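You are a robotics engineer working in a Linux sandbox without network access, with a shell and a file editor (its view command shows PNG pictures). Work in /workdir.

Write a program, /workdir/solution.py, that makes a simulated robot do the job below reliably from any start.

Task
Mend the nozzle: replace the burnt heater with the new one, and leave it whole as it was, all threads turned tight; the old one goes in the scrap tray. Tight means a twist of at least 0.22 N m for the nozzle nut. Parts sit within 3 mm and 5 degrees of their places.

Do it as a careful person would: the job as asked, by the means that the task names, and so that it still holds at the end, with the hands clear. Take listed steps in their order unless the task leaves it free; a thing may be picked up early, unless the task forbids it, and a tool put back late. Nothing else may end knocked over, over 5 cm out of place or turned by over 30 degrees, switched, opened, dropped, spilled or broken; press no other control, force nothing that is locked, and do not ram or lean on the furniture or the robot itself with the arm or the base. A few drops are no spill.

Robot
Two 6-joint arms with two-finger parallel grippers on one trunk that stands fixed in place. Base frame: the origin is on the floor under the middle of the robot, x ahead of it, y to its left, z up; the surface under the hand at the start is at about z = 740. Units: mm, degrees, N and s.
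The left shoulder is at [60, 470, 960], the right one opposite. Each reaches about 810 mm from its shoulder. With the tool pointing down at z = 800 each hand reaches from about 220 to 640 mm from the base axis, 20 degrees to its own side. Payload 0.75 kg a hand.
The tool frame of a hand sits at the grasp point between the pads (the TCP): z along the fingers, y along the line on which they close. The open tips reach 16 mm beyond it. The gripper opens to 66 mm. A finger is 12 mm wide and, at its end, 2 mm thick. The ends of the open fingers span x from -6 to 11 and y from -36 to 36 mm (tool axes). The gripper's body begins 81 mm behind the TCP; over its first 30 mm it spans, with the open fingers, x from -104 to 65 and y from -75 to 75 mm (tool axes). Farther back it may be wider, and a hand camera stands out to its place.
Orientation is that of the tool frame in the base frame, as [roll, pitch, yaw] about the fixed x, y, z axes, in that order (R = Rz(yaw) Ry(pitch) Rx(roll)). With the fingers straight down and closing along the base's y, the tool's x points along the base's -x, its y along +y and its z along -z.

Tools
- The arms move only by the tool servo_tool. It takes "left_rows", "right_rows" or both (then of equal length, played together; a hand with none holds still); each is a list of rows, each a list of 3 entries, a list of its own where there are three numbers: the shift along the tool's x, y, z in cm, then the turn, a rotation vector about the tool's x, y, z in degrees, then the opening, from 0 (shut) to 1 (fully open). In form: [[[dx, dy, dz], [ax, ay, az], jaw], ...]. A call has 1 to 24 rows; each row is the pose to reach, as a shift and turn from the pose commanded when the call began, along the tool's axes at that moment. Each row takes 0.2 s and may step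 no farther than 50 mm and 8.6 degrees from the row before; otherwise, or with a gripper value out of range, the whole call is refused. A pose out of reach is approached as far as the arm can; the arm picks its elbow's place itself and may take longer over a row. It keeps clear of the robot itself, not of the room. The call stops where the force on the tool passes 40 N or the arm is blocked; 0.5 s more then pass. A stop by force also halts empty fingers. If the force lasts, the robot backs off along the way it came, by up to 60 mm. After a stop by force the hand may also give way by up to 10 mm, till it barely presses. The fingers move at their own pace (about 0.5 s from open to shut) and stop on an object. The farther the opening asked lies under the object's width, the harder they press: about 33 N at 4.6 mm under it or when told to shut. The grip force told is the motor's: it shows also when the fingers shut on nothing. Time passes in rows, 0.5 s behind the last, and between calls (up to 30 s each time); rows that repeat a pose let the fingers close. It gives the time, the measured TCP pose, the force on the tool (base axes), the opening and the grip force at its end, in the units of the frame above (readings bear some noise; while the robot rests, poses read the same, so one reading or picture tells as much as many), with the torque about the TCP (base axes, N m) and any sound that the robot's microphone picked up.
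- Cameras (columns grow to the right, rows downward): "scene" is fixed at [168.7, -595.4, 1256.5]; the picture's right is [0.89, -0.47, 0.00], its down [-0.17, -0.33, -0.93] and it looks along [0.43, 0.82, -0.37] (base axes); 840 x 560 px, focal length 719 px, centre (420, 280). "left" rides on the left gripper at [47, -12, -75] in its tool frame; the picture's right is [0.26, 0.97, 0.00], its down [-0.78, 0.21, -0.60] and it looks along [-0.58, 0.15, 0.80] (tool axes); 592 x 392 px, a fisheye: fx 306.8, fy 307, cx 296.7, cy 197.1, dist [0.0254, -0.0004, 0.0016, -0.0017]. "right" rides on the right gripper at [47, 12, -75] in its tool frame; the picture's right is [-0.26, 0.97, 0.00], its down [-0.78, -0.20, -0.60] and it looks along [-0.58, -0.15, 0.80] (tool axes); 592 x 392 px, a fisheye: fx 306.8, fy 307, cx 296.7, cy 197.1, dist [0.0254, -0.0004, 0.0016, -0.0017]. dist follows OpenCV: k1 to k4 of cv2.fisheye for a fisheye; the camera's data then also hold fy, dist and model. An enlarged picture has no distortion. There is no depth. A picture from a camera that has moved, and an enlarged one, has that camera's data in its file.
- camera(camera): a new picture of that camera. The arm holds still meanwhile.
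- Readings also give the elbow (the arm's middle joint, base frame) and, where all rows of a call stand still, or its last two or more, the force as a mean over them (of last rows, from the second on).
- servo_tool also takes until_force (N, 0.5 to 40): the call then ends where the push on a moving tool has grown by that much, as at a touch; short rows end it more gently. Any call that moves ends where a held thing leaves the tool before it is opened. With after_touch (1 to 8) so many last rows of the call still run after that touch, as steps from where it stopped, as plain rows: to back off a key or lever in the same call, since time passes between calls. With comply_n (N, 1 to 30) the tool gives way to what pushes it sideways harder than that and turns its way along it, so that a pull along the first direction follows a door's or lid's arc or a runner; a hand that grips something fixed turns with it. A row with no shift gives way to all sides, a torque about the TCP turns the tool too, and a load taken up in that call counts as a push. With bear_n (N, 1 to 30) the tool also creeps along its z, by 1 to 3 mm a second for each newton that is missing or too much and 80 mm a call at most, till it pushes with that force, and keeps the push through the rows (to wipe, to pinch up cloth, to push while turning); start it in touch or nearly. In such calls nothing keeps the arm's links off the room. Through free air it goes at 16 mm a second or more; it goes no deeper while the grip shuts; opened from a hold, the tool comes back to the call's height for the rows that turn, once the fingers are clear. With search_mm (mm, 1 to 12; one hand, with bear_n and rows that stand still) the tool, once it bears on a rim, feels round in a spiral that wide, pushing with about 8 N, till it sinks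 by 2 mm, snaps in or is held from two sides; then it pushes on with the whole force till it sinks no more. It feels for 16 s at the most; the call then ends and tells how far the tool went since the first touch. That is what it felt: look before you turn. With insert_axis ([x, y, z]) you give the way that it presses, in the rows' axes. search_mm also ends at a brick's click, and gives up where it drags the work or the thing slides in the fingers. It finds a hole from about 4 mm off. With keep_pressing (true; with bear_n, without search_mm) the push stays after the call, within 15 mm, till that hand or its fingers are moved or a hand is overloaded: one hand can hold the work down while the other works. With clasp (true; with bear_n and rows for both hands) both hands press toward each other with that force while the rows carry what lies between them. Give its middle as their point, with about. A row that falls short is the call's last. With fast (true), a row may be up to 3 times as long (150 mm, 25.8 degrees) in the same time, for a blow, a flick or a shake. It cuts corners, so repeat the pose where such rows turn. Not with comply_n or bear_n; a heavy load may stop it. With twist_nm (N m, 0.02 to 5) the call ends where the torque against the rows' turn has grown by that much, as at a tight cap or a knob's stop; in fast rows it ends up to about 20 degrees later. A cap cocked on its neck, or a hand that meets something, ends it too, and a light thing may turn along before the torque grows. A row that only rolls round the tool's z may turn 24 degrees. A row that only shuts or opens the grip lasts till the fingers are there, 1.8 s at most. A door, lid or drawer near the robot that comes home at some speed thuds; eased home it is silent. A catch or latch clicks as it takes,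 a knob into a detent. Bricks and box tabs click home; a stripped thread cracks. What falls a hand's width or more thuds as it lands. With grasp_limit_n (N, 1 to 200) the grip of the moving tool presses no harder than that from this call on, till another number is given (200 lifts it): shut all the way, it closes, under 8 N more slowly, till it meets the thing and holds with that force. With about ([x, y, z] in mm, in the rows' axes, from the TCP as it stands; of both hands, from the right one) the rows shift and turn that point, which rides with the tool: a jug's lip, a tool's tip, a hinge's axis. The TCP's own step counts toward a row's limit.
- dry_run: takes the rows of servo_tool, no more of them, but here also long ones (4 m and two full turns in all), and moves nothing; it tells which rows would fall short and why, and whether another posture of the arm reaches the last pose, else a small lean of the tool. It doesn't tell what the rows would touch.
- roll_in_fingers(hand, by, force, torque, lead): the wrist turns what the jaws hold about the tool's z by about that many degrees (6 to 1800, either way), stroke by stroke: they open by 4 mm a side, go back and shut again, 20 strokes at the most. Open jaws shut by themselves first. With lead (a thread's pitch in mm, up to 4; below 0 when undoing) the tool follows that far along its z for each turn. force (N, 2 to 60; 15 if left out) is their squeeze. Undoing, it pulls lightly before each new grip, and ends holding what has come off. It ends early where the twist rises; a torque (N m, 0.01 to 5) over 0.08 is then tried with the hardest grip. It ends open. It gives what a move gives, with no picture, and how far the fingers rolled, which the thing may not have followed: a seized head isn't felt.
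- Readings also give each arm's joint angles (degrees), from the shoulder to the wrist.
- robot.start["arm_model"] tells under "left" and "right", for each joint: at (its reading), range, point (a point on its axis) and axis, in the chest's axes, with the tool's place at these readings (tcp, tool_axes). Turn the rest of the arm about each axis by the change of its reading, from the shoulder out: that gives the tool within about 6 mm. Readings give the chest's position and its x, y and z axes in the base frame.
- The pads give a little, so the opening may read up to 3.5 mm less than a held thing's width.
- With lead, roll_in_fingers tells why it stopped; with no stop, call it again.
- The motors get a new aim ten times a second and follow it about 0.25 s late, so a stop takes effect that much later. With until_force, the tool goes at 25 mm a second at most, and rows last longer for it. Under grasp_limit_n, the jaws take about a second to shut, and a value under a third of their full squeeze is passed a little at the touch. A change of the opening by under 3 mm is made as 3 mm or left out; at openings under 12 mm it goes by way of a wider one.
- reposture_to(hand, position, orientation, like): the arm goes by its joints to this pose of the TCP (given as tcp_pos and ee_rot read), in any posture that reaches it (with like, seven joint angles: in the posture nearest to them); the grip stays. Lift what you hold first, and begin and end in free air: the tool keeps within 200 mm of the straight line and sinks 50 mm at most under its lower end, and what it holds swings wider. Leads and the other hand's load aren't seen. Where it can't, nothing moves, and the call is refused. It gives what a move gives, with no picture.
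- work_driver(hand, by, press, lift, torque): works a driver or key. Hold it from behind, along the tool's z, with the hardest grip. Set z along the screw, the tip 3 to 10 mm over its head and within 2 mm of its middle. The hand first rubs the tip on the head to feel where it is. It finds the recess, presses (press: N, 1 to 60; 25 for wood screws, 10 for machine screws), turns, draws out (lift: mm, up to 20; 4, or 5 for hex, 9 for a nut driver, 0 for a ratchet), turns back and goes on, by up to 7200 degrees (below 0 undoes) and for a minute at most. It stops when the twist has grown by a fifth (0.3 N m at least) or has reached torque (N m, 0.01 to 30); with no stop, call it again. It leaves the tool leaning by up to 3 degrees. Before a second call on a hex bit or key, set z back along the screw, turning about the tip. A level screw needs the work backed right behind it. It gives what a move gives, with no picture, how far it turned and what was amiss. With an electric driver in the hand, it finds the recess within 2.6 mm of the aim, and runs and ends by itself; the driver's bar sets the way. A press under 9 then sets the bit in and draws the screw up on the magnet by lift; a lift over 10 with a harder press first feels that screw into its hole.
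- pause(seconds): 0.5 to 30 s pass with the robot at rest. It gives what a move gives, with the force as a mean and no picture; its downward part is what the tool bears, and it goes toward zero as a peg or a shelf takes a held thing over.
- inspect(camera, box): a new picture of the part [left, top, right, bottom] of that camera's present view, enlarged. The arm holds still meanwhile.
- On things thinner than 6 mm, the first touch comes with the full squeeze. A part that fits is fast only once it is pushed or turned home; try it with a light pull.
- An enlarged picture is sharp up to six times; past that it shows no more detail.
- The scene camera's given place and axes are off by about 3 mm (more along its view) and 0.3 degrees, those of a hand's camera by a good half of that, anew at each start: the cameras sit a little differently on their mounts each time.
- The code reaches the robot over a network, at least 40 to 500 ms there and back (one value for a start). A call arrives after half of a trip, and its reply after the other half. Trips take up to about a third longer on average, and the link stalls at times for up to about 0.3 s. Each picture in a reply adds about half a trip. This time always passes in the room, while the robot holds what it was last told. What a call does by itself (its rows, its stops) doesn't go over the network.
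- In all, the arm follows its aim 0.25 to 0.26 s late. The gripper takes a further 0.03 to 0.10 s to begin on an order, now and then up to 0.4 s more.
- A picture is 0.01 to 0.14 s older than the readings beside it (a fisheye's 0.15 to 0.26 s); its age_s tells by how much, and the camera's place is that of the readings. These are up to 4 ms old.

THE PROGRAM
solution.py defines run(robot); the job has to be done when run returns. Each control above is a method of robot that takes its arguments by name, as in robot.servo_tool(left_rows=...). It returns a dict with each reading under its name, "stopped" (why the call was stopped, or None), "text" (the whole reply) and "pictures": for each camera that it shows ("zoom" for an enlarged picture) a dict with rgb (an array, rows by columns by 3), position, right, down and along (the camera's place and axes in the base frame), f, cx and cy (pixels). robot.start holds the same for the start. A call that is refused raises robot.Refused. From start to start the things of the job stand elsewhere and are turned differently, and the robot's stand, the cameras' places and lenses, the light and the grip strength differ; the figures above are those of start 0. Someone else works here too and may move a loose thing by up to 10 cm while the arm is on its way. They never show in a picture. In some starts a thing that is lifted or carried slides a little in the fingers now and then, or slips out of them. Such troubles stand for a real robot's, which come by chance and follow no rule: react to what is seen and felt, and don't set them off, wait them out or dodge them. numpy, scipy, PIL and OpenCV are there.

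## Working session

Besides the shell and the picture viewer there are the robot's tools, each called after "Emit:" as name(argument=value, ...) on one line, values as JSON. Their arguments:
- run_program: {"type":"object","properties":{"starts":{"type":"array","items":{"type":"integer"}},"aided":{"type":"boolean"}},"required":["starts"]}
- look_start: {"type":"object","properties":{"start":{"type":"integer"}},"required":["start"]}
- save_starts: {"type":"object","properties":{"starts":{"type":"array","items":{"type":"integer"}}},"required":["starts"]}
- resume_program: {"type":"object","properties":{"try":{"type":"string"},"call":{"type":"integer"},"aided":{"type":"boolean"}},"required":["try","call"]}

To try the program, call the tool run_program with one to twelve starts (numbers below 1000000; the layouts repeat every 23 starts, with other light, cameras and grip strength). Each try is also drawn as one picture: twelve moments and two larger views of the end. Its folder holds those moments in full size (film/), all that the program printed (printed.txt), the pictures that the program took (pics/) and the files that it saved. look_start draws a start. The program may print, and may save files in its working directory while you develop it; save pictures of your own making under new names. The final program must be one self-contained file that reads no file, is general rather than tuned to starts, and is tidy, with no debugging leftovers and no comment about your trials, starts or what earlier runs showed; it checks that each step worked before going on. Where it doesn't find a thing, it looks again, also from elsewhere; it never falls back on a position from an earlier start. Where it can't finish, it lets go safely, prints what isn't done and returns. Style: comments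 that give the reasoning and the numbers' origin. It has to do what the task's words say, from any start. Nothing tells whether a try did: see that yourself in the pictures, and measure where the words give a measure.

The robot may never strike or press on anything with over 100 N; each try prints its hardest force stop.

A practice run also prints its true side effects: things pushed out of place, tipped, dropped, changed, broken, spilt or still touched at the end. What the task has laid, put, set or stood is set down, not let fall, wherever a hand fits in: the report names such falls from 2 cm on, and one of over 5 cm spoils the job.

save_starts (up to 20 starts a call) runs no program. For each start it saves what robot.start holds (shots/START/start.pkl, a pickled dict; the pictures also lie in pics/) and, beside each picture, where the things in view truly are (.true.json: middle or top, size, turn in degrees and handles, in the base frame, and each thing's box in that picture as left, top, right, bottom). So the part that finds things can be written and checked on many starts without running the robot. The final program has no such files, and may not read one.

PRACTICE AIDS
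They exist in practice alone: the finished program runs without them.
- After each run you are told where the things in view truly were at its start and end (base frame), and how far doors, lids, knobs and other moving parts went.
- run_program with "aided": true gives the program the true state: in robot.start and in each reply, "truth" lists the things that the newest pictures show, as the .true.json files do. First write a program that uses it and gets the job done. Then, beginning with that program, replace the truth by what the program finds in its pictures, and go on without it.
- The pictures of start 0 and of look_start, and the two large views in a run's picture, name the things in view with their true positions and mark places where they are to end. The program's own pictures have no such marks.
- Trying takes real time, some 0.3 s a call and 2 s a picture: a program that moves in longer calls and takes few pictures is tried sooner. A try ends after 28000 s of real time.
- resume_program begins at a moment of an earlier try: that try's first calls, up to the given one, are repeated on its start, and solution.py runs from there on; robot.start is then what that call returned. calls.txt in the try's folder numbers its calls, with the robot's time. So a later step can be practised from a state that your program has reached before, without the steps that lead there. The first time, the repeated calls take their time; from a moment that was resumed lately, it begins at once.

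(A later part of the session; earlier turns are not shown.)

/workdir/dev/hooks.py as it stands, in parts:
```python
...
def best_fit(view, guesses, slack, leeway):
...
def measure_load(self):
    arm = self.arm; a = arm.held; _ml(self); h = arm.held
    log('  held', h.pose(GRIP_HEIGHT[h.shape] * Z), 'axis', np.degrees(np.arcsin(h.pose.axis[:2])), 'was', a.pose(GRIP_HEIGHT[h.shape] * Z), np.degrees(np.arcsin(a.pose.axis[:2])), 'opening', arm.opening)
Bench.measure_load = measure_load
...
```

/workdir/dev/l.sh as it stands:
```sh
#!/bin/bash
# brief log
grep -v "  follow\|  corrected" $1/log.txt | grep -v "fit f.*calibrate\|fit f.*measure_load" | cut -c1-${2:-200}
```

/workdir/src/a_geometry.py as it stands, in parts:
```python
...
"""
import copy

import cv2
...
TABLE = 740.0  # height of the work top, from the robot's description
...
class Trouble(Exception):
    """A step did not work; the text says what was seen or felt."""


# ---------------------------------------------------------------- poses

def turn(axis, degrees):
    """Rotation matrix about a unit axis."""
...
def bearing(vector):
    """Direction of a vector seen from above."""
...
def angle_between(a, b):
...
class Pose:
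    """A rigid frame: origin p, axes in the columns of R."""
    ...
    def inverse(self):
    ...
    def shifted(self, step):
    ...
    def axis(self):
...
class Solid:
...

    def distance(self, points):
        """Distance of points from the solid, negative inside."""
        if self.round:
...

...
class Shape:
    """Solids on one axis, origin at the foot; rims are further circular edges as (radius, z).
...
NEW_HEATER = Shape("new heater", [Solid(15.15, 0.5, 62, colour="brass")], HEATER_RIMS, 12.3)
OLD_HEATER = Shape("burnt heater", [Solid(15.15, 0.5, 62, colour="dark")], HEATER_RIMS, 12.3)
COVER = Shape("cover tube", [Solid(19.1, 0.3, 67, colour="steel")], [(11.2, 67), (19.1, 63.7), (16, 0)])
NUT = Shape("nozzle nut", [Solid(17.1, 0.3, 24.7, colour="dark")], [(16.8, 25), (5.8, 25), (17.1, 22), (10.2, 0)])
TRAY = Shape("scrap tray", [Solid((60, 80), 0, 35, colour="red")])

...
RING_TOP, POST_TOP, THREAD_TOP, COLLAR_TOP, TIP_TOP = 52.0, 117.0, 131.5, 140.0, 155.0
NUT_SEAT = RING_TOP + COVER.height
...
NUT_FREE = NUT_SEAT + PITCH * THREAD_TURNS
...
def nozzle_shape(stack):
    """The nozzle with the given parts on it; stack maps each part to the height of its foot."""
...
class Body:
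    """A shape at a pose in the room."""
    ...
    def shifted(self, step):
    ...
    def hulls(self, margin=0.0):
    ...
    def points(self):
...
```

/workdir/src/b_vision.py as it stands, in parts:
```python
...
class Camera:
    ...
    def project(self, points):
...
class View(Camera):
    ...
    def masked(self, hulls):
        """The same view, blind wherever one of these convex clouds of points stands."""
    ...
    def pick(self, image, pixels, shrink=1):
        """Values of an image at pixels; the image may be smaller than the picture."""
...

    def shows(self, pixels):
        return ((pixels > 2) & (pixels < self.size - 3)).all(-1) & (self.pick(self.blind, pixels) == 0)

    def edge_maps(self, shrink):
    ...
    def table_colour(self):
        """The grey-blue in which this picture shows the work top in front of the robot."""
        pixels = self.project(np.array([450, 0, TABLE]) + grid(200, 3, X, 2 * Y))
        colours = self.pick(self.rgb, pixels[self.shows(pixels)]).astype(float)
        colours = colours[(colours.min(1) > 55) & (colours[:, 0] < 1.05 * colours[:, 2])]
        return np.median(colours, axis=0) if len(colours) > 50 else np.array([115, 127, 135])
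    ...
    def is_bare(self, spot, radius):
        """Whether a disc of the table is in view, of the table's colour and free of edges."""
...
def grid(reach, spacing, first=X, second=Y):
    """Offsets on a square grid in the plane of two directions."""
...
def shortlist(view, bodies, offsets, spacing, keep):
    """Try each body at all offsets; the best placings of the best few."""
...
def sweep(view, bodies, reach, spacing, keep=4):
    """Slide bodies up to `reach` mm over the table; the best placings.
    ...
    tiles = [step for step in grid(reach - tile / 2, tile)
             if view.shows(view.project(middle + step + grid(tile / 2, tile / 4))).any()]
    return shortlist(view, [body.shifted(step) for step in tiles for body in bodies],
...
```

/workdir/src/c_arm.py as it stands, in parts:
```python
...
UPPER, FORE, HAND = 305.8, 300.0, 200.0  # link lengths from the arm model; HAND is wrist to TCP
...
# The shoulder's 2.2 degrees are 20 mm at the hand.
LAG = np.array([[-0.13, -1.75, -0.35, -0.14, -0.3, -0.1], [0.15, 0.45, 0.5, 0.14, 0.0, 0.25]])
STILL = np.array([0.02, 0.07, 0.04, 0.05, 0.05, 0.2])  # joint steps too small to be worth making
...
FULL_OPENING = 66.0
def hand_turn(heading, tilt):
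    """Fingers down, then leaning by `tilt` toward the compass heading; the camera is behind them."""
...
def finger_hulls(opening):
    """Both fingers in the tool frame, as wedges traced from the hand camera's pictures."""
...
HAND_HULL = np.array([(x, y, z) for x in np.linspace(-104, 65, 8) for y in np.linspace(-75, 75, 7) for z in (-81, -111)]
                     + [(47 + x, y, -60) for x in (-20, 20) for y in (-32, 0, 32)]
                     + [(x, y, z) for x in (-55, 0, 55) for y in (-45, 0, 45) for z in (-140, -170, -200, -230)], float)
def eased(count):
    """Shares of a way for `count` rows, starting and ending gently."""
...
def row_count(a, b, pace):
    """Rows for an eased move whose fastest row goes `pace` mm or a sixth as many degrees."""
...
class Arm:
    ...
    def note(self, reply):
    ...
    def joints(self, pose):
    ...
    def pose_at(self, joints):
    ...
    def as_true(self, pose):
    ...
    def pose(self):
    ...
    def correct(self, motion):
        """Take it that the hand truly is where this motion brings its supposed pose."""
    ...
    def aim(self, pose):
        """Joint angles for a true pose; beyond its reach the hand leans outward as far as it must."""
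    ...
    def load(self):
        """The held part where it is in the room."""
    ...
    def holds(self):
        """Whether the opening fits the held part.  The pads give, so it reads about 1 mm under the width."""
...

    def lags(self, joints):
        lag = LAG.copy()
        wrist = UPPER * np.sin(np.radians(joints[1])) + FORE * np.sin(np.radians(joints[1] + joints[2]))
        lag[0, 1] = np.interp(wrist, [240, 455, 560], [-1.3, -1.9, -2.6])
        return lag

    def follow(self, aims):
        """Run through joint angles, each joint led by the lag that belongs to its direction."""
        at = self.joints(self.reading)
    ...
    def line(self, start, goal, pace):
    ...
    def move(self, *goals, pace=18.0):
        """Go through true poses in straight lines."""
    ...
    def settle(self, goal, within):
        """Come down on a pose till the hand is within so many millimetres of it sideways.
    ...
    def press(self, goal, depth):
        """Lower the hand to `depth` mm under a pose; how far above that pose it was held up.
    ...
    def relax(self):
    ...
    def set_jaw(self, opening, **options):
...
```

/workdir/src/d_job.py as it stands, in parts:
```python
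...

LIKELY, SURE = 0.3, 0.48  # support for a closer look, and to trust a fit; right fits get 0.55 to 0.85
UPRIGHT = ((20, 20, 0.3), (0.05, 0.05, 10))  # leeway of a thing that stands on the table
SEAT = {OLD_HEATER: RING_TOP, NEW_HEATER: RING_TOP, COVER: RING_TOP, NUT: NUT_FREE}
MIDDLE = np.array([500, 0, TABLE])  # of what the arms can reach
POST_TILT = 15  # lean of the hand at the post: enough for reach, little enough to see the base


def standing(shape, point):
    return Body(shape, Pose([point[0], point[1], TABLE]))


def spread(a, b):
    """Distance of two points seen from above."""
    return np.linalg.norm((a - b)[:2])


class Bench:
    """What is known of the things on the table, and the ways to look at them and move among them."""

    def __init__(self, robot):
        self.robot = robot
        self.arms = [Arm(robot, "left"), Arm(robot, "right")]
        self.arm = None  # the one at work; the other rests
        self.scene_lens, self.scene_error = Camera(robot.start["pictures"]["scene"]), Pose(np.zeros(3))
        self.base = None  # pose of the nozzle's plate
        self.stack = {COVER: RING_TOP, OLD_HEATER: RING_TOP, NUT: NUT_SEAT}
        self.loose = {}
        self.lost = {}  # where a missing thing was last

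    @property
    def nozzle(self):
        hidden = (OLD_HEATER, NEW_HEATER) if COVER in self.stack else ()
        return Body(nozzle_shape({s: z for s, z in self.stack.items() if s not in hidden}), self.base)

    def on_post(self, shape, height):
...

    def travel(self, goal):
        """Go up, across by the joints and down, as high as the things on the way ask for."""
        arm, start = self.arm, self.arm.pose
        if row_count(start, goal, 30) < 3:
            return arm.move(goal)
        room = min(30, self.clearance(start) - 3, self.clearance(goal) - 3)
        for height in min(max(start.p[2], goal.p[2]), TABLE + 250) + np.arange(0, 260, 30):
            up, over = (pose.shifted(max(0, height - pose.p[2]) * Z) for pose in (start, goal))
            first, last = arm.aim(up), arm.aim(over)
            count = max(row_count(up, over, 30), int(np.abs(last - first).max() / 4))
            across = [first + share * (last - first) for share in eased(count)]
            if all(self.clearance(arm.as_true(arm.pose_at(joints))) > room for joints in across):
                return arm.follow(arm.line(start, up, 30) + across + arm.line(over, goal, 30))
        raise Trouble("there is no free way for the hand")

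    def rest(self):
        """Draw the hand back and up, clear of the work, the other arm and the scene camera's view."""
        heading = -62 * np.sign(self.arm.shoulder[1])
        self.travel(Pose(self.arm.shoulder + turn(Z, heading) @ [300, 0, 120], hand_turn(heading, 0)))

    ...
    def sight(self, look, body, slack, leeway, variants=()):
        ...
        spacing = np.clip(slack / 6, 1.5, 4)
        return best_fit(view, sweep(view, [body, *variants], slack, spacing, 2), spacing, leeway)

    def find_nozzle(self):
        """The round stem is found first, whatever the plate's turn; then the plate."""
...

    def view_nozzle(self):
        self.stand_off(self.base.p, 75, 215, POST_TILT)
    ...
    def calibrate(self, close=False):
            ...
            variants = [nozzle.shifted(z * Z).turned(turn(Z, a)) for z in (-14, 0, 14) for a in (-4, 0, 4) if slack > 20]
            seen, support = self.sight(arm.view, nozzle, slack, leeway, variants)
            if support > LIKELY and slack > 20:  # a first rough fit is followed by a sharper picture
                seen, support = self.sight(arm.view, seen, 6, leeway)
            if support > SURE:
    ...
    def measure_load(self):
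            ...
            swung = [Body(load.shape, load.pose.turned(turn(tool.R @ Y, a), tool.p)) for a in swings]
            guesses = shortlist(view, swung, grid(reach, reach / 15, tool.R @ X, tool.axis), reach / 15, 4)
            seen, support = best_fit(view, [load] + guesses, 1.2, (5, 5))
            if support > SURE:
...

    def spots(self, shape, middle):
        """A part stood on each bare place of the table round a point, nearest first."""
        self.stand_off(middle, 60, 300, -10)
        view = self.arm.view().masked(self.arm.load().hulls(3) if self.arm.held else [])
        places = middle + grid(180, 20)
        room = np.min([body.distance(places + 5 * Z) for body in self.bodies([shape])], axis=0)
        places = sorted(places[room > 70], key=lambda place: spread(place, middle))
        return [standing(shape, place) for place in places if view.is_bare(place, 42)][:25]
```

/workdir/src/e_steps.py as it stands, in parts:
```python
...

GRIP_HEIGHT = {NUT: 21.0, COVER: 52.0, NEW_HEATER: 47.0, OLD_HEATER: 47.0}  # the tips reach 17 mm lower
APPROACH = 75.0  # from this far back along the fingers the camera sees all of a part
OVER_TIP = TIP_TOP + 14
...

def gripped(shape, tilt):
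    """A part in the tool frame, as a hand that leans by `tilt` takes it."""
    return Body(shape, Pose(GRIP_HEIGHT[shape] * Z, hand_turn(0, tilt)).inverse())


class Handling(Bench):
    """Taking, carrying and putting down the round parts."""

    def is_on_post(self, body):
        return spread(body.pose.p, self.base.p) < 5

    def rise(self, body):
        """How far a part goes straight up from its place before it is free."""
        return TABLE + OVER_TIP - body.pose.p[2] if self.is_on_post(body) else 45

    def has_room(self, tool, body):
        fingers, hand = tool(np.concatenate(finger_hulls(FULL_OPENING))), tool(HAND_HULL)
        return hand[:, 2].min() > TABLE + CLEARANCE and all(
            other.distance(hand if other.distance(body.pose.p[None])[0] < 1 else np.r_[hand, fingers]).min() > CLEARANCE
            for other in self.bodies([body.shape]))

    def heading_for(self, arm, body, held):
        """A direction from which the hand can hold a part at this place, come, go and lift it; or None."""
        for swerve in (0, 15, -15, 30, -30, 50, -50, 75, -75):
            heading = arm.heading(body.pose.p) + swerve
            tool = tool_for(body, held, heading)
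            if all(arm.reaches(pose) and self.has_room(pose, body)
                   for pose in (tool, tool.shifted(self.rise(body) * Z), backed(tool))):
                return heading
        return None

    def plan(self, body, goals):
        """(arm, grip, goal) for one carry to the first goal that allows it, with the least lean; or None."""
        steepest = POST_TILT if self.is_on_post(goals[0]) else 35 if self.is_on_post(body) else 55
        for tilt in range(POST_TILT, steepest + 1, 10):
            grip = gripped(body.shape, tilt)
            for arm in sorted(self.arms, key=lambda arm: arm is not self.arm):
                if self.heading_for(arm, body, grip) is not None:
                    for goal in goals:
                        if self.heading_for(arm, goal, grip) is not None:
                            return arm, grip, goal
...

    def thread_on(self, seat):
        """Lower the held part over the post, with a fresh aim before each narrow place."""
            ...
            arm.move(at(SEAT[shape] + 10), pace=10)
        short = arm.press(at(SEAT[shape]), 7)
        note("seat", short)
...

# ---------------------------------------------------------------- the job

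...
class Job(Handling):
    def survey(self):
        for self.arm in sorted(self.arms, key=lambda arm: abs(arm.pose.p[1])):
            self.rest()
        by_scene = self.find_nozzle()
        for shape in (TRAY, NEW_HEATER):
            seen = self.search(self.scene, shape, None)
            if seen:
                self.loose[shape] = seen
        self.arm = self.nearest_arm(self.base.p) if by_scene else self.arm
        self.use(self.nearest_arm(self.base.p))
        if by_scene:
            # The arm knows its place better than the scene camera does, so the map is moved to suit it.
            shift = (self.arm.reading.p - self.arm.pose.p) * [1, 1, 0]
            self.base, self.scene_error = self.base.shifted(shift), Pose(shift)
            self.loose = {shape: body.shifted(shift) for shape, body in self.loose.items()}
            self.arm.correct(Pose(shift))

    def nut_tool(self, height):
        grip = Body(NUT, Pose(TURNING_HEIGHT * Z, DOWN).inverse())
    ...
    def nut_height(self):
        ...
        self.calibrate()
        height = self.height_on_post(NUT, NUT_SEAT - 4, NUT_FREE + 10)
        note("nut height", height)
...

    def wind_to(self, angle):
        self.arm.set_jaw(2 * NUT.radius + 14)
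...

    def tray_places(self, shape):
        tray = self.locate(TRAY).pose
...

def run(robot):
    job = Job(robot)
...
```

```bash
cd /workdir && cat > dev/lagfit.py <<'E'
import sys,glob,numpy as np
np.set_printoptions(precision=2,suppress=True,linewidth=200)
R=[]
for d in sys.argv[1:]:
    for l in open(d+'/lag.txt'):
        p=l.split()
        if p[0].startswith(('press','lift','let_go')): continue
        R.append((d,p[0],p[1],p[2],int(p[3]),np.array(p[4:],float)))
A=np.array([r[5] for r in R]); q,way,lag,miss=A[:,:6],A[:,6:12],A[:,12:18],A[:,18:]
s=lambda a:np.sin(np.radians(a))
fore=s(q[:,1]+q[:,2]); hand=s(q[:,1]+q[:,2]+q[:,4]); up=s(q[:,1])
wr=305.8*up+300*fore; bend=q[:,2]
for j in range(6):
    for w in (-1,1):
        m=way[:,j]==w; out=f'j{j} way {w} n {m.sum()} med {np.median(lag[m,j]):.2f} sd {lag[m,j].std():.2f} | by run '+str(np.array([np.median(lag[m&np.array([r[0]==d for r in R]),j]) for d in sys.argv[1:]]))
        print(out)
        if j in (1,2,4):
            for name,x,edges in (('wrist',wr,[0,280,340,400,450,500,530,560,620]),('bend',bend,[0,30,36,44,52,62,75,90,150])):
                print('    ',name,' '.join(f'{a}-{b}:{np.median(lag[k,j]):.2f}({lag[k,j].std():.2f},{k.sum()})' for a,b in zip(edges,edges[1:]) for k in [m&(x>=a)&(x<b)] if k.sum()>2))
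E
python3 dev/lagfit.py runs/012*; grep -c settle runs/012*/lag.txt; dev/l.sh runs/012_start10 150 | sed -n 5,24p
```

```text
j0 way -1 n 316 med -0.04 sd 0.24 | by run [-0.08 -0.08 -0.06  0.26]
j0 way 1 n 337 med 0.14 sd 0.12 | by run [0.11 0.14 0.16 0.12]
j1 way -1 n 120 med -1.32 sd 0.89 | by run [-1.12 -1.7  -2.31 -0.73]
     wrist 280-340:-0.72(0.23,57) 340-400:-1.58(0.30,15) 400-450:-1.62(0.09,6) 450-500:-1.78(0.08,3) 500-530:-2.67(0.36,32) 530-560:-2.96(0.04,4) 560-620:-2.27(0.13,3)
     bend 0-30:-2.27(0.13,3) 36-44:-2.93(0.24,6) 44-52:-2.69(0.19,27) 52-62:-1.74(0.56,3) 62-75:-1.65(0.29,16) 75-90:-0.75(0.38,65)
j1 way 1 n 539 med 0.31 sd 0.37 | by run [0.37 0.18 0.24 0.5 ]
     wrist 0-280:0.63(0.18,6) 280-340:0.58(0.22,120) 340-400:0.63(0.15,21) 400-450:0.80(0.24,9) 450-500:0.37(0.26,87) 500-530:0.08(0.30,218) 530-560:-0.19(0.26,19) 560-620:0.14(0.40,59)
     bend 0-30:0.18(0.42,46) 30-36:0.20(0.31,33) 36-44:-0.21(0.34,9) 44-52:0.14(0.39,117) 52-62:0.12(0.27,128) 62-75:0.47(0.23,23) 75-90:0.52(0.28,75) 90-150:0.54(0.17,108)
j2 way -1 n 216 med -0.32 sd 0.54 | by run [-0.54 -0.09 -0.29 -0.49]
     wrist 280-340:-0.33(0.25,58) 340-400:-0.35(0.17,16) 450-500:-0.52(0.46,48) 500-530:-0.29(0.58,62) 530-560:0.52(0.41,13) 560-620:0.47(0.68,16)
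     bend 0-30:-0.09(0.88,36) 36-44:0.47(0.58,14) 44-52:-0.34(0.51,63) 52-62:-0.22(0.35,16) 62-75:-0.38(0.28,9) 75-90:-0.37(0.21,37) 90-150:-0.29(0.25,40)
j2 way 1 n 444 med 0.51 sd 0.44 | by run [0.37 0.59 0.56 0.35]
     wrist 0-280:0.28(0.13,4) 280-340:0.35(0.23,119) 340-400:0.36(0.30,20) 400-450:0.39(0.24,14) 450-500:0.29(0.19,42) 500-530:0.67(0.41,189) 530-560:1.07(0.25,10) 560-620:0.71(0.78,46)
     bend 0-30:1.09(0.84,13) 30-36:0.70(0.70,32) 44-52:0.80(0.41,82) 52-62:0.67(0.41,115) 62-75:0.42(0.31,30) 75-90:0.27(0.21,101) 90-150:0.47(0.21,70)
j3 way -1 n 338 med -0.21 sd 0.38 | by run [-0.2  -0.02 -0.25 -0.25]
j3 way 1 n 280 med -0.09 sd 0.60 | by run [-0.11  0.14 -0.89 -0.01]
j4 way -1 n 473 med -0.44 sd 0.34 | by run [-0.29 -0.56 -0.47 -0.32]
     wrist 0-280:-0.17(0.14,6) 280-340:-0.34(0.29,119) 340-400:-0.26(0.27,8) 400-450:-0.19(0.17,8) 450-500:-0.29(0.21,65) 500-530:-0.55(0.33,200) 530-560:-0.80(0.26,14) 560-620:-0.48(0.45,53)
     bend 0-30:-0.63(0.46,20) 30-36:-0.47(0.42,32) 44-52:-0.56(0.31,104) 52-62:-0.54(0.32,125) 62-75:-0.24(0.35,21) 75-90:-0.25(0.24,73) 90-150:-0.40(0.28,97)
j4 way 1 n 187 med 0.14 sd 0.34 | by run [0.23 0.04 0.17 0.16]
     wrist 280-340:0.16(0.20,58) 340-400:0.21(0.20,28) 400-450:0.34(0.14,7) 450-500:0.21(0.24,25) 500-530:-0.03(0.37,51) 530-560:-0.70(0.34,9) 560-620:-0.29(0.22,9)
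     bend 0-30:-0.13(0.38,29) 36-44:-0.61(0.41,14) 44-52:0.04(0.33,41) 52-62:0.22(0.16,6) 62-75:0.20(0.19,18) 75-90:0.21(0.20,64) 90-150:0.19(0.25,14)
j5 way -1 n 322 med -0.03 sd 0.54 | by run [ 0.01 -0.16  0.36 -0.1 ]
j5 way 1 n 226 med 0.17 sd 0.35 | by run [0.26 0.06 0.2  0.17]
runs/012_start0/lag.txt:60
runs/012_start10/lag.txt:101
runs/012_start2/lag.txt:162
runs/012_start5/lag.txt:26
[30s #13] fit f008 height_on_post<nut_height nozzle nut 0.69 [538.01 150.73 859.19] axis [0.47 0.13]
[30s #13] NOTE nut height 119.19
[53s #24] NOTE grip [ -0.26  -0.9  140.86] 33.20
[56s #25] NOTE stroke 0 [  0.65   0.3  141.16] 33.20 0.03
[64s #29] NOTE grip [ -0.36  -1.   140.86] 33.00
[68s #30] NOTE stroke 1 [  0.85   0.4  141.46] 33.00 0.04
[76s #34] NOTE grip [ -0.36  -0.8  142.66] 33.20
[80s #35] NOTE stroke 2 [  0.85   0.4  143.36] 33.00 0.04
[93s #41] NOTE grip [ -0.26  -1.   146.56] 33.00
[96s #42] NOTE stroke 3 [  0.85   0.3  147.16] 33.00 0.00
[105s #46] NOTE grip [  0.44  -1.   146.86] 33.00
[108s #47] NOTE stroke 4 [  0.74  -0.6  147.16] 32.80 0.05
[121s #53] NOTE grip [  0.95  -0.6  146.96] 32.60
[125s #54] NOTE stroke 5 [  0.75  -0.2  146.96] 32.30 0.03
[133s #61] fit f011 height_on_post<nut_height nozzle nut 0.69 [538.52 150.61 865.19] axis [0.53 0.1 ]
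[133s #61] NOTE nut height 125.19
[144s #64] NOTE bring nozzle nut left tilt 15.00 from [538.11 150.87 865.19] to [413.34 234.13 740.  ]
[162s #72]   held [-1.61  0.08 -3.49] axis [-14.42  -0.47] was [-1.21  0.11 -1.66] [-15.02  -0.35] opening 32.30
[168s #74]   held [-1.44  0.11 -1.4 ] axis [-16.77  -0.32] was [-1.61  0.08 -3.49] [-14.42  -0.47] opening 32.30
[181s #81] fit f015 sight<confirm nozzle nut 0.66 [417.15 229.54 740.3 ] axis [0.58 0.7 ]
```

```bash
cd /workdir && python3 dev/mont.py 3 530 runs/012_start0/pics/$(ls runs/012_start0/pics | grep zoom.png | head -1) runs/012_start2/pics/$(ls runs/012_start2/pics | grep zoom.png | head -1) runs/012_start10/pics/$(ls runs/012_start10/pics | grep zoom.png | head -1) runs/012_start2/f027.jpg runs/012_start2/f028.jpg runs/012_start2/f041.jpg; ls -la --time-style=full-iso runs/012_start0/f001.jpg runs/012_start0/f064.jpg runs/012_start0/log.txt runs/012_start2/log.txt solution.py
```

```text
-rw-r--r-- 1 agent agent 61535 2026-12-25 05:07:46.344842642 +0000 runs/012_start0/f001.jpg
-rw-r--r-- 1 agent agent 40767 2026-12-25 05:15:59.133046548 +0000 runs/012_start0/f064.jpg
-rw-r--r-- 1 agent agent 33772 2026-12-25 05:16:02.241046661 +0000 runs/012_start0/log.txt
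-rw-r--r-- 1 agent agent 88444 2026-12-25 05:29:27.541390274 +0000 runs/012_start2/log.txt
-rw-r--r-- 1 agent agent 71031 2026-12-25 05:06:48.973920401 +0000 solution.py
```

View /tmp/m.png

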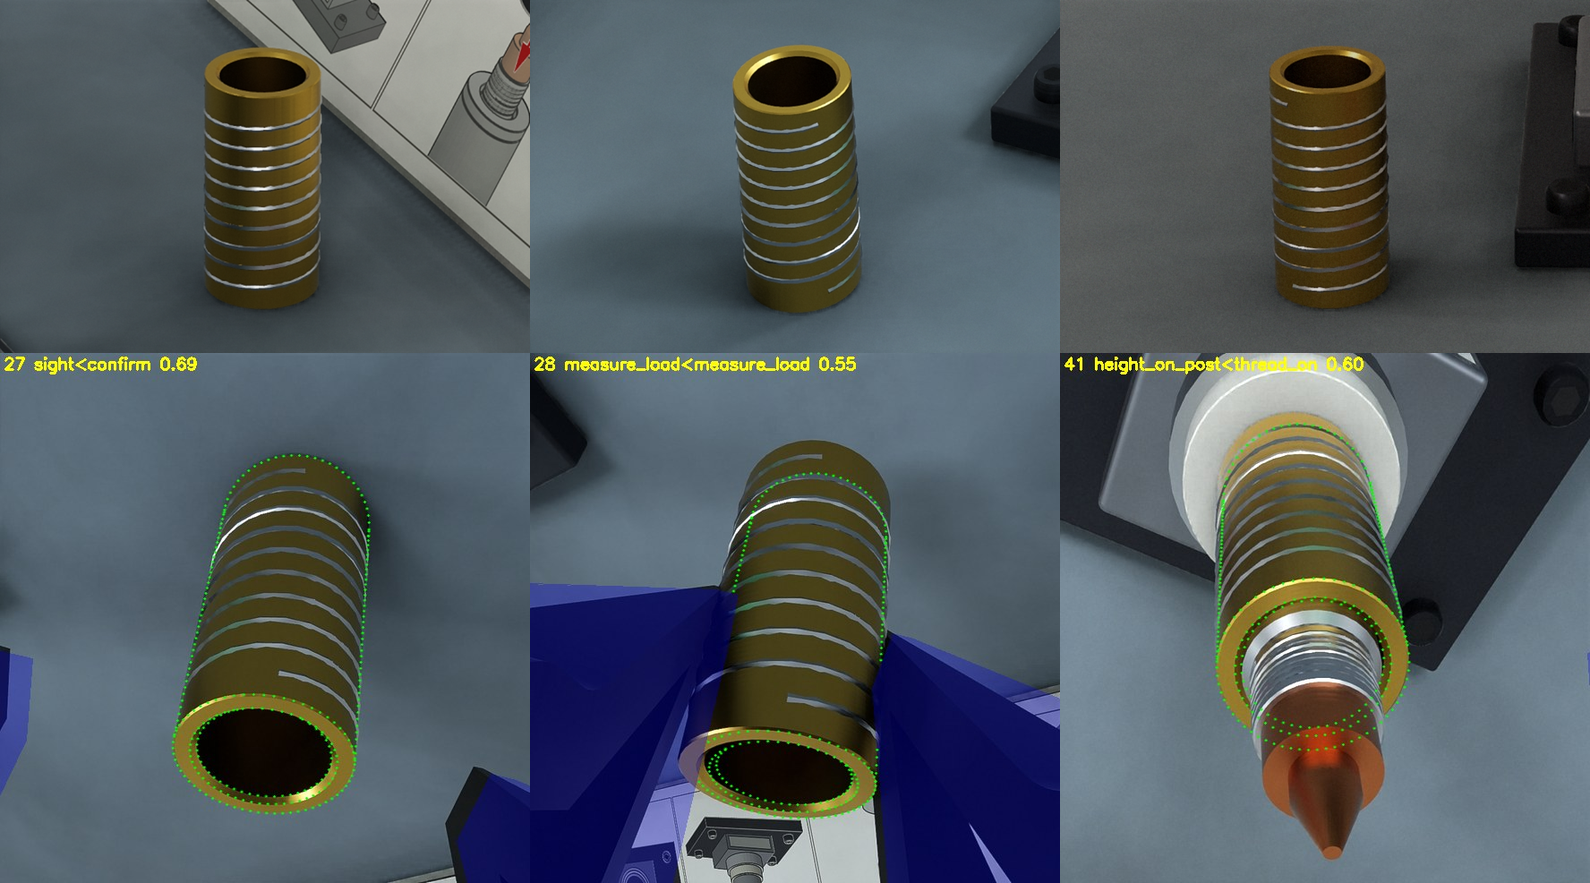

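```bash
cd /workdir && python3 - <<'E'
def sub(p, old, new):
    s=open(p).read(); assert s.count(old)==1, (p, old, s.count(old)); open(p,'w').write(s.replace(old,new))
def between(p, a, b, new):
    s=open(p).read(); i=s.index(a); j=s.index(b,i) if b else len(s); open(p,'w').write(s[:i]+new+s[j:])
v='src/b_vision.py'
sub(v,'''    def shows(self, pixels):
        return ((pixels > 2) & (pixels < self.size - 3)).all(-1) & (self.pick(self.blind, pixels) == 0)
''','''    def frames(self, pixels):
        return ((pixels > 2) & (pixels < self.size - 3)).all(-1)

    def shows(self, pixels):
        return self.frames(pixels) & (self.pick(self.blind, pixels) == 0)
''')
sub(v,"if view.shows(view.project(middle + step","if view.frames(view.project(middle + step")
sub(v,"grid(200, 3, X, 2 * Y)","grid(240, 2, X, 3 * Y)")
sub(v,"colours[:, 0] < 1.05 * colours[:, 2]","colours[:, 0] < 1.12 * colours[:, 2]")
g='src/a_geometry.py'
sub(g,'''    def distance(self, points):
        local = self.pose.inverse()(points)''','''    def flipped(self):
        return self.turned(turn(self.pose.R @ X, 180))

    def distance(self, points):
        local = self.pose.inverse()(points)''')
sub(g,'''TRAY = Shape(''','''HEATERS = (NEW_HEATER, OLD_HEATER)  # both ends of a heater are alike
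TRAY = Shape(''')
c='src/c_arm.py'
sub(c,"LAG = np.array([[-0.13, -1.75, -0.35, -0.14, -0.3, -0.1], [0.15, 0.45, 0.5, 0.14, 0.0, 0.25]])",
"""LAG = np.array([[-0.1, -1.6, -0.35, -0.16, -0.3, -0.1], [0.14, 0.5, 0.4, 0.12, 0.15, 0.2]])""")
between(c,"    def lags(self, joints):","    def follow(",'''    def lags(self, joints):
        """The farther out the wrist is, the more the shoulder has to lift and the more the arm sags."""
        out = np.sin(np.radians([joints[1], joints[1] + joints[2]])) @ [UPPER, FORE]
        lag = LAG + np.interp(out, [460, 530], [0, 1]) * np.array([0, -0.5, 0.42, 0, -0.3, 0])
        lag[0, 1] += np.interp(out, [300, 400, 520], [0.5, 0, -0.55])
        return lag

''')
sub(c,"[(47 + x, y, -60) for x","[(47 + x, y, -70) for x")
d='src/d_job.py'
between(d,"LIKELY, SURE","class Bench",'''LIKELY, SURE = 0.3, 0.48  # support for a closer look, and to trust a fit; right fits get 0.55 to 0.85
RESTING = ((20, 20, 0.3), (0.05, 0.05, 10))  # leeway of a thing that rests on the table
SEAT = {OLD_HEATER: RING_TOP, NEW_HEATER: RING_TOP, COVER: RING_TOP, NUT: NUT_FREE}
MIDDLE = np.array([500, 0, TABLE])  # of what the arms can reach
POST_TILT = 15  # lean of the hand at the post: enough for reach, little enough to see the base


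def standing(shape, point):
    return Body(shape, Pose([point[0], point[1], TABLE]))


def lying(shape, point, direction):
    """A part on its side, its top toward a compass direction."""
    body = standing(shape, point).turned(turn(Z, direction) @ turn(Y, 90))
    return body.shifted((shape.radius - shape.height / 2) * Z)


def postures(shape, point):
    """The outlines that a thing at rest on the table can have."""
    if shape.round:
        return [standing(shape, point)] + [lying(shape, point, a) for a in range(0, 180, 15)]
    return [standing(shape, point).turned(turn(Z, a)) for a in range(0, 180, 15)]


def is_upright(body):
    return body.pose.axis[2] > 0.95


def spread(a, b):
    """Distance of two points seen from above."""
    return np.linalg.norm((a - b)[:2])


''')
sub(d,"        self.lost = {}  # where a missing thing was last\n","        self.last_place = {}  # where a hand last had or saw a thing\n")
sub(d,'''        hidden = (OLD_HEATER, NEW_HEATER) if COVER in self.stack else ()''','''        hidden = HEATERS if COVER in self.stack else ()''')
between(d,"    def travel(","    def rest(",'''    def travel(self, goal):
        """Go up, across by the joints and down, as high as the things on the way ask for.

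        Longer ways are high enough for a load to clear unknown things as tall as the parts.
        """
        arm, start = self.arm, self.arm.pose
        if row_count(start, goal, 30) < 3:
            return arm.move(goal)
        lowest = TABLE + (140 if spread(start.p, goal.p) > 150 else 0)
        for height in np.clip(max(start.p[2], goal.p[2]), lowest, TABLE + 250) + np.arange(0, 260, 20):
            up, over = (pose.shifted(max(0, height - pose.p[2]) * Z) for pose in (start, goal))
            first, last = arm.aim(up), arm.aim(over)
            count = max(row_count(up, over, 30), int(np.abs(last - first).max() / 4))
            across = [first + share * (last - first) for share in eased(count)]
            if all(self.clearance(arm.as_true(arm.pose_at(joints))) > 22 for joints in across):
                return arm.follow(arm.line(start, up, 30) + across + arm.line(over, goal, 30))
        raise Trouble("there is no free way for the hand")

''')
between(d,"    def find_nozzle(","    def view_nozzle(",'''    def examine(self, look, body, slack):
        """Fit a loose thing; a cover or nut also the other way round, which its openings and groove tell."""
        leeway = ((20, 20, 3), (2, 2, 10))
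        turned = [body.turned(turn(Z, a)) for a in (-8, 8) if body.shape is TRAY or not is_upright(body)]
        view, seen, support = self.sight(look, body, slack, leeway, turned)
        if seen and body.shape in (COVER, NUT):
            other, rating = best_fit(view, [seen.flipped()], 1.5, leeway)
            if rating > support:
                return other, rating
        return seen, support

    def find_nozzle(self):
        """The round stem is found first, whatever the plate's turn; then the plate."""
        whole = nozzle_shape({COVER: RING_TOP, NUT: NUT_SEAT})
        for look in self.outlooks():
            view = look()
            stems = sweep(view, [standing(Shape("stem", whole.solids[2:]), MIDDLE)], 450, 5)
            guesses = [best for stem in stems for best in shortlist(
                view, [Body(whole, stem.pose).turned(turn(Z, a)) for a in range(-90, 90, 10)], grid(8, 4), 4, 1)]
            seen, support = best_fit(view, guesses, 3, RESTING if look == self.scene else (20, 6))
            if support > SURE:
                return Pose([*seen.pose.p[:2], TABLE], turn(Z, bearing(seen.pose.R @ X)))
        raise Trouble("the nozzle was not found")

    def search(self, look, shape):
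        """Look for a loose thing, near its last place first.  An enlarged picture must bear out a find."""
        view = look().masked([hull for body in self.bodies([shape, TRAY]) for hull in body.hulls()])
        near = [(self.last_place[shape], 130)] if shape in self.last_place else []
        spacing = 5 if shape.round else 12
        for middle, reach in near + [(MIDDLE, 560)] * 2:
            guesses = sweep(view, postures(shape, middle), reach, spacing)
            rough, support = best_fit(view, guesses, 0.6 * spacing, RESTING)
            if support > LIKELY:
                seen, support = self.examine(look, rough, 8)
                if support > (SURE if shape.round else LIKELY):
                    self.loose[shape] = seen
                    return True
                view = view.masked(rough.hulls())
        return False

    def find_on_post(self, shape, low, high):
        """Enter a part in the stack if it shows on the post with its foot between these heights."""
        part = self.on_post(shape, low)
        view = self.arm.view(np.r_[part.points(), self.on_post(shape, high).points()], 6)
        guesses = shortlist(view, [part.shifted(z * Z) for z in np.arange(0, high - low + 1, 1.5)], grid(1.5, 1.5), 1.5, 4)
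        seen, support = best_fit(view, guesses, 1.5, ((0.3, 0.3, 10), 0.3))
        self.stack.pop(shape, None)
        if support > SURE - 0.06:  # the post fills the opening, so fewer edges match
            self.stack[shape] = seen.pose.p[2] - TABLE
        note("on post", shape.name, self.stack.get(shape))
        return shape in self.stack

    def locate(self, shape):
        """Where a thing is; a missing one is searched for."""
        if shape not in self.stack and shape not in self.loose:
            last = self.last_place.get(shape)
            if last is not None and spread(last, self.base.p) < 60:
                self.view_nozzle()
                self.find_on_post(shape, SEAT[shape] - 6, COLLAR_TOP + 2)
            if shape not in self.stack and not any(self.search(look, shape) for look in self.outlooks(last)):
                raise Missing(f"the {shape.name} was not found")
        return self.on_post(shape, self.stack[shape]) if shape in self.stack else self.loose[shape]

''')
sub(d,"        return best_fit(view, sweep(view, [body, *variants], slack, spacing, 2), spacing, leeway)","        return view, *best_fit(view, sweep(view, [body, *variants], slack, spacing, 2), spacing, leeway)")
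sub(d,"            seen, support = self.sight(arm.view, nozzle, slack, leeway, variants)","            _, seen, support = self.sight(arm.view, nozzle, slack, leeway, variants)")
sub(d,"                seen, support = self.sight(arm.view, seen, 6, leeway)","                _, seen, support = self.sight(arm.view, seen, 6, leeway)")
sub(d,'''            guesses = shortlist(view, swung, grid(reach, reach / 15, tool.R @ X, tool.axis), reach / 15, 4)
''','''            slides = grid(reach, reach / 12, tool.R @ X, tool.axis)
            # The camera's mount is up to 2 mm off, so even a centred part can show to one side.
            guesses = [guess for y in (-1.6, 0, 1.6) for guess in shortlist(view, swung, slides + y * tool.R @ Y, reach / 12, 2)]
''')
between(d,"    def spots(",None,'''    def spots(self, shape, middle):
        """Bare places on the table round a point, nearest first, but not so near an arm that its wrist is stretched."""
        self.stand_off(middle, 60, 300, -10)
        view = self.arm.view().masked(self.arm.load().hulls(3) if self.arm.held else [])
        places = middle + grid(200, 25)
        room = np.min([body.distance(places + 5 * Z) for body in self.bodies([shape])], axis=0)
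        places = [place for place in places[room > 70] if spread(place, self.nearest_arm(place).shoulder) > 390]
        return [place for place in sorted(places, key=lambda place: spread(place, middle)) if view.is_bare(place, 42)]
''')
sub(g,'''    """A step did not work; the text says what was seen or felt."""
''','''    """A step did not work; the text says what was seen or felt."""


class Missing(Trouble):
    """No camera shows a thing from anywhere, so that trying again is of no use."""
''')
e='src/e_steps.py'
between(e,"GRIP_HEIGHT =","APPROACH =","GRIP_HEIGHT = {NUT: 21.0, COVER: 43.0, NEW_HEATER: 40.0, OLD_HEATER: 40.0}  # the tips reach 17 mm lower\n")
between(e,"def gripped(","    def thread_on(",'''def gripped(shape, tilt):
    """A standing part in the tool frame, as a hand that leans by `tilt` takes it."""
    return Body(shape, Pose(GRIP_HEIGHT[shape] * Z, hand_turn(0, tilt)).inverse())


def grips(body, steepest):
    """Ways to take a part, the best first.

    The gripper's body lets the hand lean by about 50 degrees near the table.  So a grip at about
    45 degrees to a part's axis can set a lying one up or lay an upturned one down, and a grip
    across the axis can turn a lying one round.  These grips use the fingers' ends, to clear the table.
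    """
    shape = body.shape
    if is_upright(body):
        return [gripped(shape, tilt) for tilt in [*range(POST_TILT, steepest + 1, 10), 0, -15] if steepest > POST_TILT or tilt > 0]
    tilts = (-42, 50, 90, -90, 70, -70, 110, -110) if body.pose.axis[2] > -0.7 else (-132, 140, 130, -140)
    return [Body(shape, backed(Pose(shape.height * (0.5 + 0.15 * np.cos(np.radians(tilt))) * Z, hand_turn(0, tilt)), 10).inverse())
            for tilt in tilts]


def open_for(shape):
    return 2 * shape.radius + 22


Carry = collections.namedtuple("Carry", "arm body grip heading goal")


class Handling(Bench):
    """Taking, carrying and putting down the round parts."""

    # Planning

    def is_on_post(self, body):
        return spread(body.middle, self.base.p) < 8

    def is_in_tray(self, body):
        return TRAY in self.loose and (np.abs(self.loose[TRAY].pose.inverse()(body.middle)[:2]) < TRAY.solids[0].half - 10).all()

    def rise(self, body):
        """How far a part goes straight up from its place before it is free."""
        return TABLE + OVER_TIP - body.pose.p[2] if self.is_on_post(body) else 45

    def has_room(self, tool, body, margin):
        """Whether the hand keeps clear; the fingers may enter what the part stands on or in."""
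        fingers, hand = tool(np.concatenate(finger_hulls(open_for(body.shape)))), tool(HAND_HULL)
        for other in self.bodies([body.shape]):
            own = self.is_in_tray(body) if other.shape is TRAY else other.shape.name == "nozzle" and self.is_on_post(body)
            if other.distance(hand).min() < max(margin, 2) or (not own and other.distance(fingers).min() < margin):
                return False
        return hand[:, 2].min() > TABLE + max(margin, 2)

    def heading_for(self, arm, body, held, margin):
        """A direction from which the hand can hold a part at this place, come, go and lift it; or None."""
        if abs(body.pose.axis[2]) < 0.7:
            headings = bearing(body.pose.axis) + np.array([0, 180])
        else:
            headings = arm.heading(body.middle) + np.array([0, 15, -15, 30, -30, 50, -50, 75, -75, 100, -100, 130, -130])
        for heading in headings[:5 if self.is_on_post(body) else None]:
            tool = tool_for(body, held, heading)
            poses = (tool, tool.shifted(self.rise(body) * Z), backed(tool))
            if all(map(arm.reaches, poses)) and all(self.has_room(pose, body, margin) for pose in poses):
                return heading
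        return None

    def plan(self, body, goals, margin=CLEARANCE):
        """One carry to the first goal that allows it, with the best grip; or None."""
        if not goals or (self.is_on_post(goals[0]) and not is_upright(body)):
            return None
        ends = [body, body.flipped()] if body.shape in HEATERS and not is_upright(body) else [body]
        arms = [self.nearest_arm(self.base.p)] if self.is_on_post(goals[0]) else sorted(self.arms, key=lambda arm: arm is not self.arm)
        for grip in grips(body, POST_TILT if self.is_on_post(goals[0]) else 35 if self.is_on_post(body) else 55):
            for arm, start in itertools.product(arms, ends):
                heading = self.heading_for(arm, start, grip, margin)
                for goal in [] if heading is None else goals:
                    if self.heading_for(arm, goal, grip, CLEARANCE) is not None:
                        return Carry(arm, start, grip, heading, goal)
        return None

    def next_carry(self, body, goals):
        """A carry to a goal, or else to a place and posture from which the goals are nearer.

        If the part lies close to something, the fingers may come closer too, at last even touch it.
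        """
        direct = self.plan(body, goals)
        if direct:
            return direct
        shape = body.shape
        spots = self.spots(shape, self.base.p * [1, 0.3, 1] - 130 * X)
        stood = (standing(shape, spot) for spot in spots[:40])
        stood = list(itertools.islice((place for place in stood if self.plan(place, goals)), 8))
        laid = (lying(shape, place.middle, a) for place in stood[:4] for a in range(0, 360, 45) if not is_upright(body))
        laid = [place for place in laid if self.plan(place, stood[:3])]
        for margin in (CLEARANCE, 2, -9):
            for places in (goals, stood, laid):
                carry = self.plan(body, places, margin)
                if carry:
                    return carry
        raise Trouble(f"the {shape.name} is out of reach")

    # Doing

    def confirm(self, body, slack):
        """A loose thing as the hand's camera shows it now."""
        self.loose.pop(body.shape, None)
        seen, support = self.examine(self.arm.view, body, slack)
        if support < (SURE if body.shape.round else LIKELY):
            raise Trouble(f"the {body.shape.name} is not where it was")
        self.loose[body.shape], self.last_place[body.shape] = seen, seen.middle
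        if seen.pose.axis @ body.pose.axis < 0.9:
            raise Trouble(f"the {body.shape.name} lies another way round")
        return seen

    def take(self, body, grip, heading):
        arm, shape = self.arm, body.shape
        arm.jaw = 1.0
        self.travel(backed(tool_for(body, grip, heading)))
        if self.is_on_post(body):
            self.calibrate()
        else:  # it may have been moved, so the last look comes just before the fingers pass its top
            body = self.confirm(body, 30)
            arm.jaw = open_for(shape) / FULL_OPENING
            arm.move(backed(tool_for(body, grip, heading), 52))
            body = self.confirm(body, 8)
        arm.settle(tool_for(body, grip, heading), 1.2)
        self.stack.pop(shape, None)
        self.loose.pop(shape, None)
        arm.held = Body(shape, arm.pose.inverse() @ body.pose)
        arm.set_jaw(0, grasp_limit_n=200)
        if not arm.holds():
            raise Trouble(f"the fingers closed to {arm.opening:.0f} mm and missed the {shape.name}")
        self.lift(self.rise(body))

    def lift(self, rise):
        """Go straight up, a short way first, so that a part that is still fast isn't tugged at."""
        arm, start = self.arm, self.arm.pose
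        arm.move(start.shifted(16 * Z), pace=8)
        if arm.pose.p[2] < start.p[2] + 3:
            self.let_go()
            raise Trouble("the part does not come up")
        arm.move(start.shifted(max(rise, 16) * Z), pace=14)
        self.measure_load()
        if self.is_on_post(arm.load()) and self.rise(arm.load()) > 8:  # it slid and is still round the tip
            arm.move(arm.pose.shifted(self.rise(arm.load()) * Z), pace=14)

    def let_go(self):
        """Open without a jerk and back off along the fingers; returns the part where it was left."""
        arm = self.arm
        arm.relax()
        left, arm.held = arm.load(), None
        self.last_place[left.shape] = left.middle
        arm.set_jaw(open_for(left.shape) - 4)
        arm.move(backed(arm.pose))
        arm.set_jaw(FULL_OPENING)
        return left

    def aim_at(self, goal):
        heading = self.heading_for(self.arm, goal, self.arm.held, 4)
        if heading is None:
            raise Trouble(f"as the {goal.shape.name} sits in the fingers, the hand can't bring it there")
        return heading

    def stand(self, place):
        """Set the held part down by touch."""
        arm, heading, into_tray = self.arm, self.aim_at(place), self.is_in_tray(place)
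        self.travel(tool_for(place.shifted(55 * Z), arm.held, heading))
        self.measure_load()
        if into_tray:
            tray = self.loose[TRAY]
            place = place.shifted((self.confirm(tray, 25).middle - tray.middle) * [1, 1, 0])
        tool = tool_for(place, arm.held, heading)
        arm.move(tool.shifted(45 * Z), tool.shifted(14 * Z), pace=10)
        if arm.pose.p[2] > tool.p[2] + 24:
            raise Trouble(f"something is in the way of the {place.shape.name}")
        if not any(arm.press(tool, depth) > 4 - depth for depth in (6, 12, 18, 24)):
            raise Trouble(f"the {place.shape.name} did not meet the table")
        self.confirm(place.shifted(self.let_go().middle - place.middle), 20)
        if into_tray:
            self.confirm(self.loose[TRAY], 25)

''')
between(e,"        short = arm.press(at(SEAT[shape]), 7)","# ---------------------------------------------------------------- the job",'''        for depth in (7, 14):
            short = arm.press(at(SEAT[shape]), depth)
            note("seat", short)
            if short < 2.5:
                break
        self.let_go()
        self.stack[shape] = SEAT[shape]
        self.calibrate()
        self.find_on_post(shape, SEAT[shape] - 6, SEAT[shape] + 24)

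    def parking(self, shape):
        """Places between the nozzle and the arm."""
        middle = self.base.p - 150 * turn(Z, self.nearest_arm(self.base.p).heading(self.base.p)) @ X
        return [standing(shape, spot) for spot in self.spots(shape, middle)[:15]]

    def recover(self):
        """Get the hand empty: after a mishap it may still hold a part, or have lost it."""
        arm = self.arm
        if arm.holds():
            arm.relax()
            arm.move(arm.pose.shifted(max(0, self.rise(arm.load())) * Z), pace=10)
            shape = arm.held.shape
            places = [place for upright in self.parking(shape)
                      for place in [upright] + [lying(shape, upright.middle, a) for a in range(0, 360, 45)]]
            place = next((place for place in places if self.heading_for(arm, place, arm.held, 4) is not None), None)
            if place is None:
                raise Trouble(f"there is no place to set the {shape.name} down")
            self.stand(place)
        elif arm.held:
            self.let_go()

    def bring(self, shape, places, arrived):
        """Carry a part, in as many stages as it takes, till it is seen to have arrived at one of its places."""
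        for _ in range(14):
            try:
                self.recover()
                body = self.locate(shape)
                if arrived(body):
                    return
                carry = self.next_carry(body, places(shape))
                note("bring", shape.name, carry.arm.side, "tilt", angle_between(carry.grip.pose.axis, -Z), "from", body.middle, body.pose.axis, "to", carry.goal.middle, carry.goal.pose.axis)
                self.use(carry.arm)
                self.take(carry.body, carry.grip, carry.heading)
                if self.is_on_post(carry.goal):
                    self.thread_on(carry.goal)
                else:
                    self.stand(carry.goal)
            except Missing:
                raise
            except Trouble as trouble:
                print(f"Trying again, since {trouble}.")
                note("TROUBLE", trouble)
        raise Trouble(f"the {shape.name} could not be brought to its place")


''')
between(e,"    def survey(","    def nut_tool(",'''    def survey(self):
        for self.arm in sorted(self.arms, key=lambda arm: abs(arm.pose.p[1])):
            self.rest()
        self.base = self.find_nozzle()
        for shape in (TRAY, NEW_HEATER):
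            self.search(self.scene, shape)
        self.use(self.nearest_arm(self.base.p))
        # The arm knows its place better than the scene camera does, so the map is moved to suit it.
        shift = (self.arm.reading.p - self.arm.pose.p) * [1, 1, 0]
        self.base, self.scene_error = self.base.shifted(shift), Pose(shift)
        self.loose = {shape: body.shifted(shift) for shape, body in self.loose.items()}
        self.arm.correct(Pose(shift))
        for shape in (TRAY, NEW_HEATER):  # nothing is taken apart unless these are at hand
            self.last_place[shape] = self.locate(shape).middle

''')
between(e,"        height = self.height_on_post(NUT, NUT_SEAT - 4","    def wind_to(",'''        if not self.find_on_post(NUT, NUT_SEAT - 4, NUT_FREE + 10):
            raise Trouble("the nut does not show on the nozzle")
        return self.stack[NUT]

''')
between(e,"    def tray_places(","def run(",'''    def take_off(self, shape):
        self.bring(shape, self.parking, lambda body: is_upright(body) and not self.is_on_post(body))

    def scrap(self):
        def places(shape):
            tray = self.locate(TRAY).pose
            return [standing(shape, tray(place)).shifted(4 * Z) for place in sorted(grid(1, 1, 16 * X, 32 * Y), key=np.linalg.norm)]

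        self.bring(OLD_HEATER, places, lambda body: self.locate(TRAY) and self.is_in_tray(body))

    def fit(self, shape):
        self.bring(shape, lambda _: [self.on_post(shape, SEAT[shape])], lambda _: self.stack.get(shape, np.inf) < SEAT[shape] + 2.5)

    def steps(self):
        return [("find the things", self.survey),
                ("unscrew the nut", self.unscrew),
                ("take the nut off", lambda: self.take_off(NUT)),
                ("take the cover off", lambda: self.take_off(COVER)),
                ("put the burnt heater in the tray", self.scrap),
                ("fit the new heater", lambda: self.fit(NEW_HEATER)),
                ("fit the cover", lambda: self.fit(COVER)),
                ("put the nut on", lambda: self.fit(NUT)),
                ("tighten the nut", self.screw)]


''')
sub(g,"import copy\n","import collections\nimport copy\nimport itertools\n")
E
sed -i 's/GRIP_HEIGHT\[h.shape\] \* Z/GRIP_HEIGHT[h.shape] * Z/' dev/hooks.py
cat > dev/e9.py <<'E'


def _drop(job, shape, k):
    """take a part and let it fall from the carrying height"""
    body = job.locate(shape); goals = job.parking(shape)[k % 5:]
    c = job.next_carry(body, goals); job.use(c.arm); job.take(c.body, c.grip, c.heading)
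    arm = job.arm; h = arm.heading(c.goal.middle)
    job.travel(Pose(c.goal.middle * [1, 1, 0] + [0, 0, TABLE + 205], hand_turn(h, 15 + 6 * (k % 3))))
    note('DROPPING at', arm.load().middle)
    arm.jaw = 1.0
    try: arm.move(arm.pose.shifted(turn(Z, 70 * k + 20) @ [40, 0, 0]), pace=25)
    except Trouble: pass
    arm.opening = 0
def _run(robot):
    job = Job(robot); job.survey()
    def tell():
        r = robot.camera(camera='scene'); t = r['truth']; t = t['things'] if isinstance(t, dict) else t
        note('TRUTH', [(x['name'], x['centre'], x.get('tilt')) for x in t if x['name'] in ('new heater', 'cover tube', 'nozzle nut')])
    def cycle(shape, k):
        try:
            _drop(job, shape, k); job.take_off(shape); note('RECOVERED', shape.name); tell()
        except Trouble as t: note('FAILED', t); job.recover()
    cycle(NEW_HEATER, 0)
    job.unscrew()
    for k in (1, 2): cycle(NUT, k)
    for k in (3, 4): cycle(COVER, k)
    job.rest()
E
dev/build.sh && cat dev/e9.py >> solution.py && python3 -m pyflakes solution.py 2>/dev/null | head
```

```text
1545 solution.py
```

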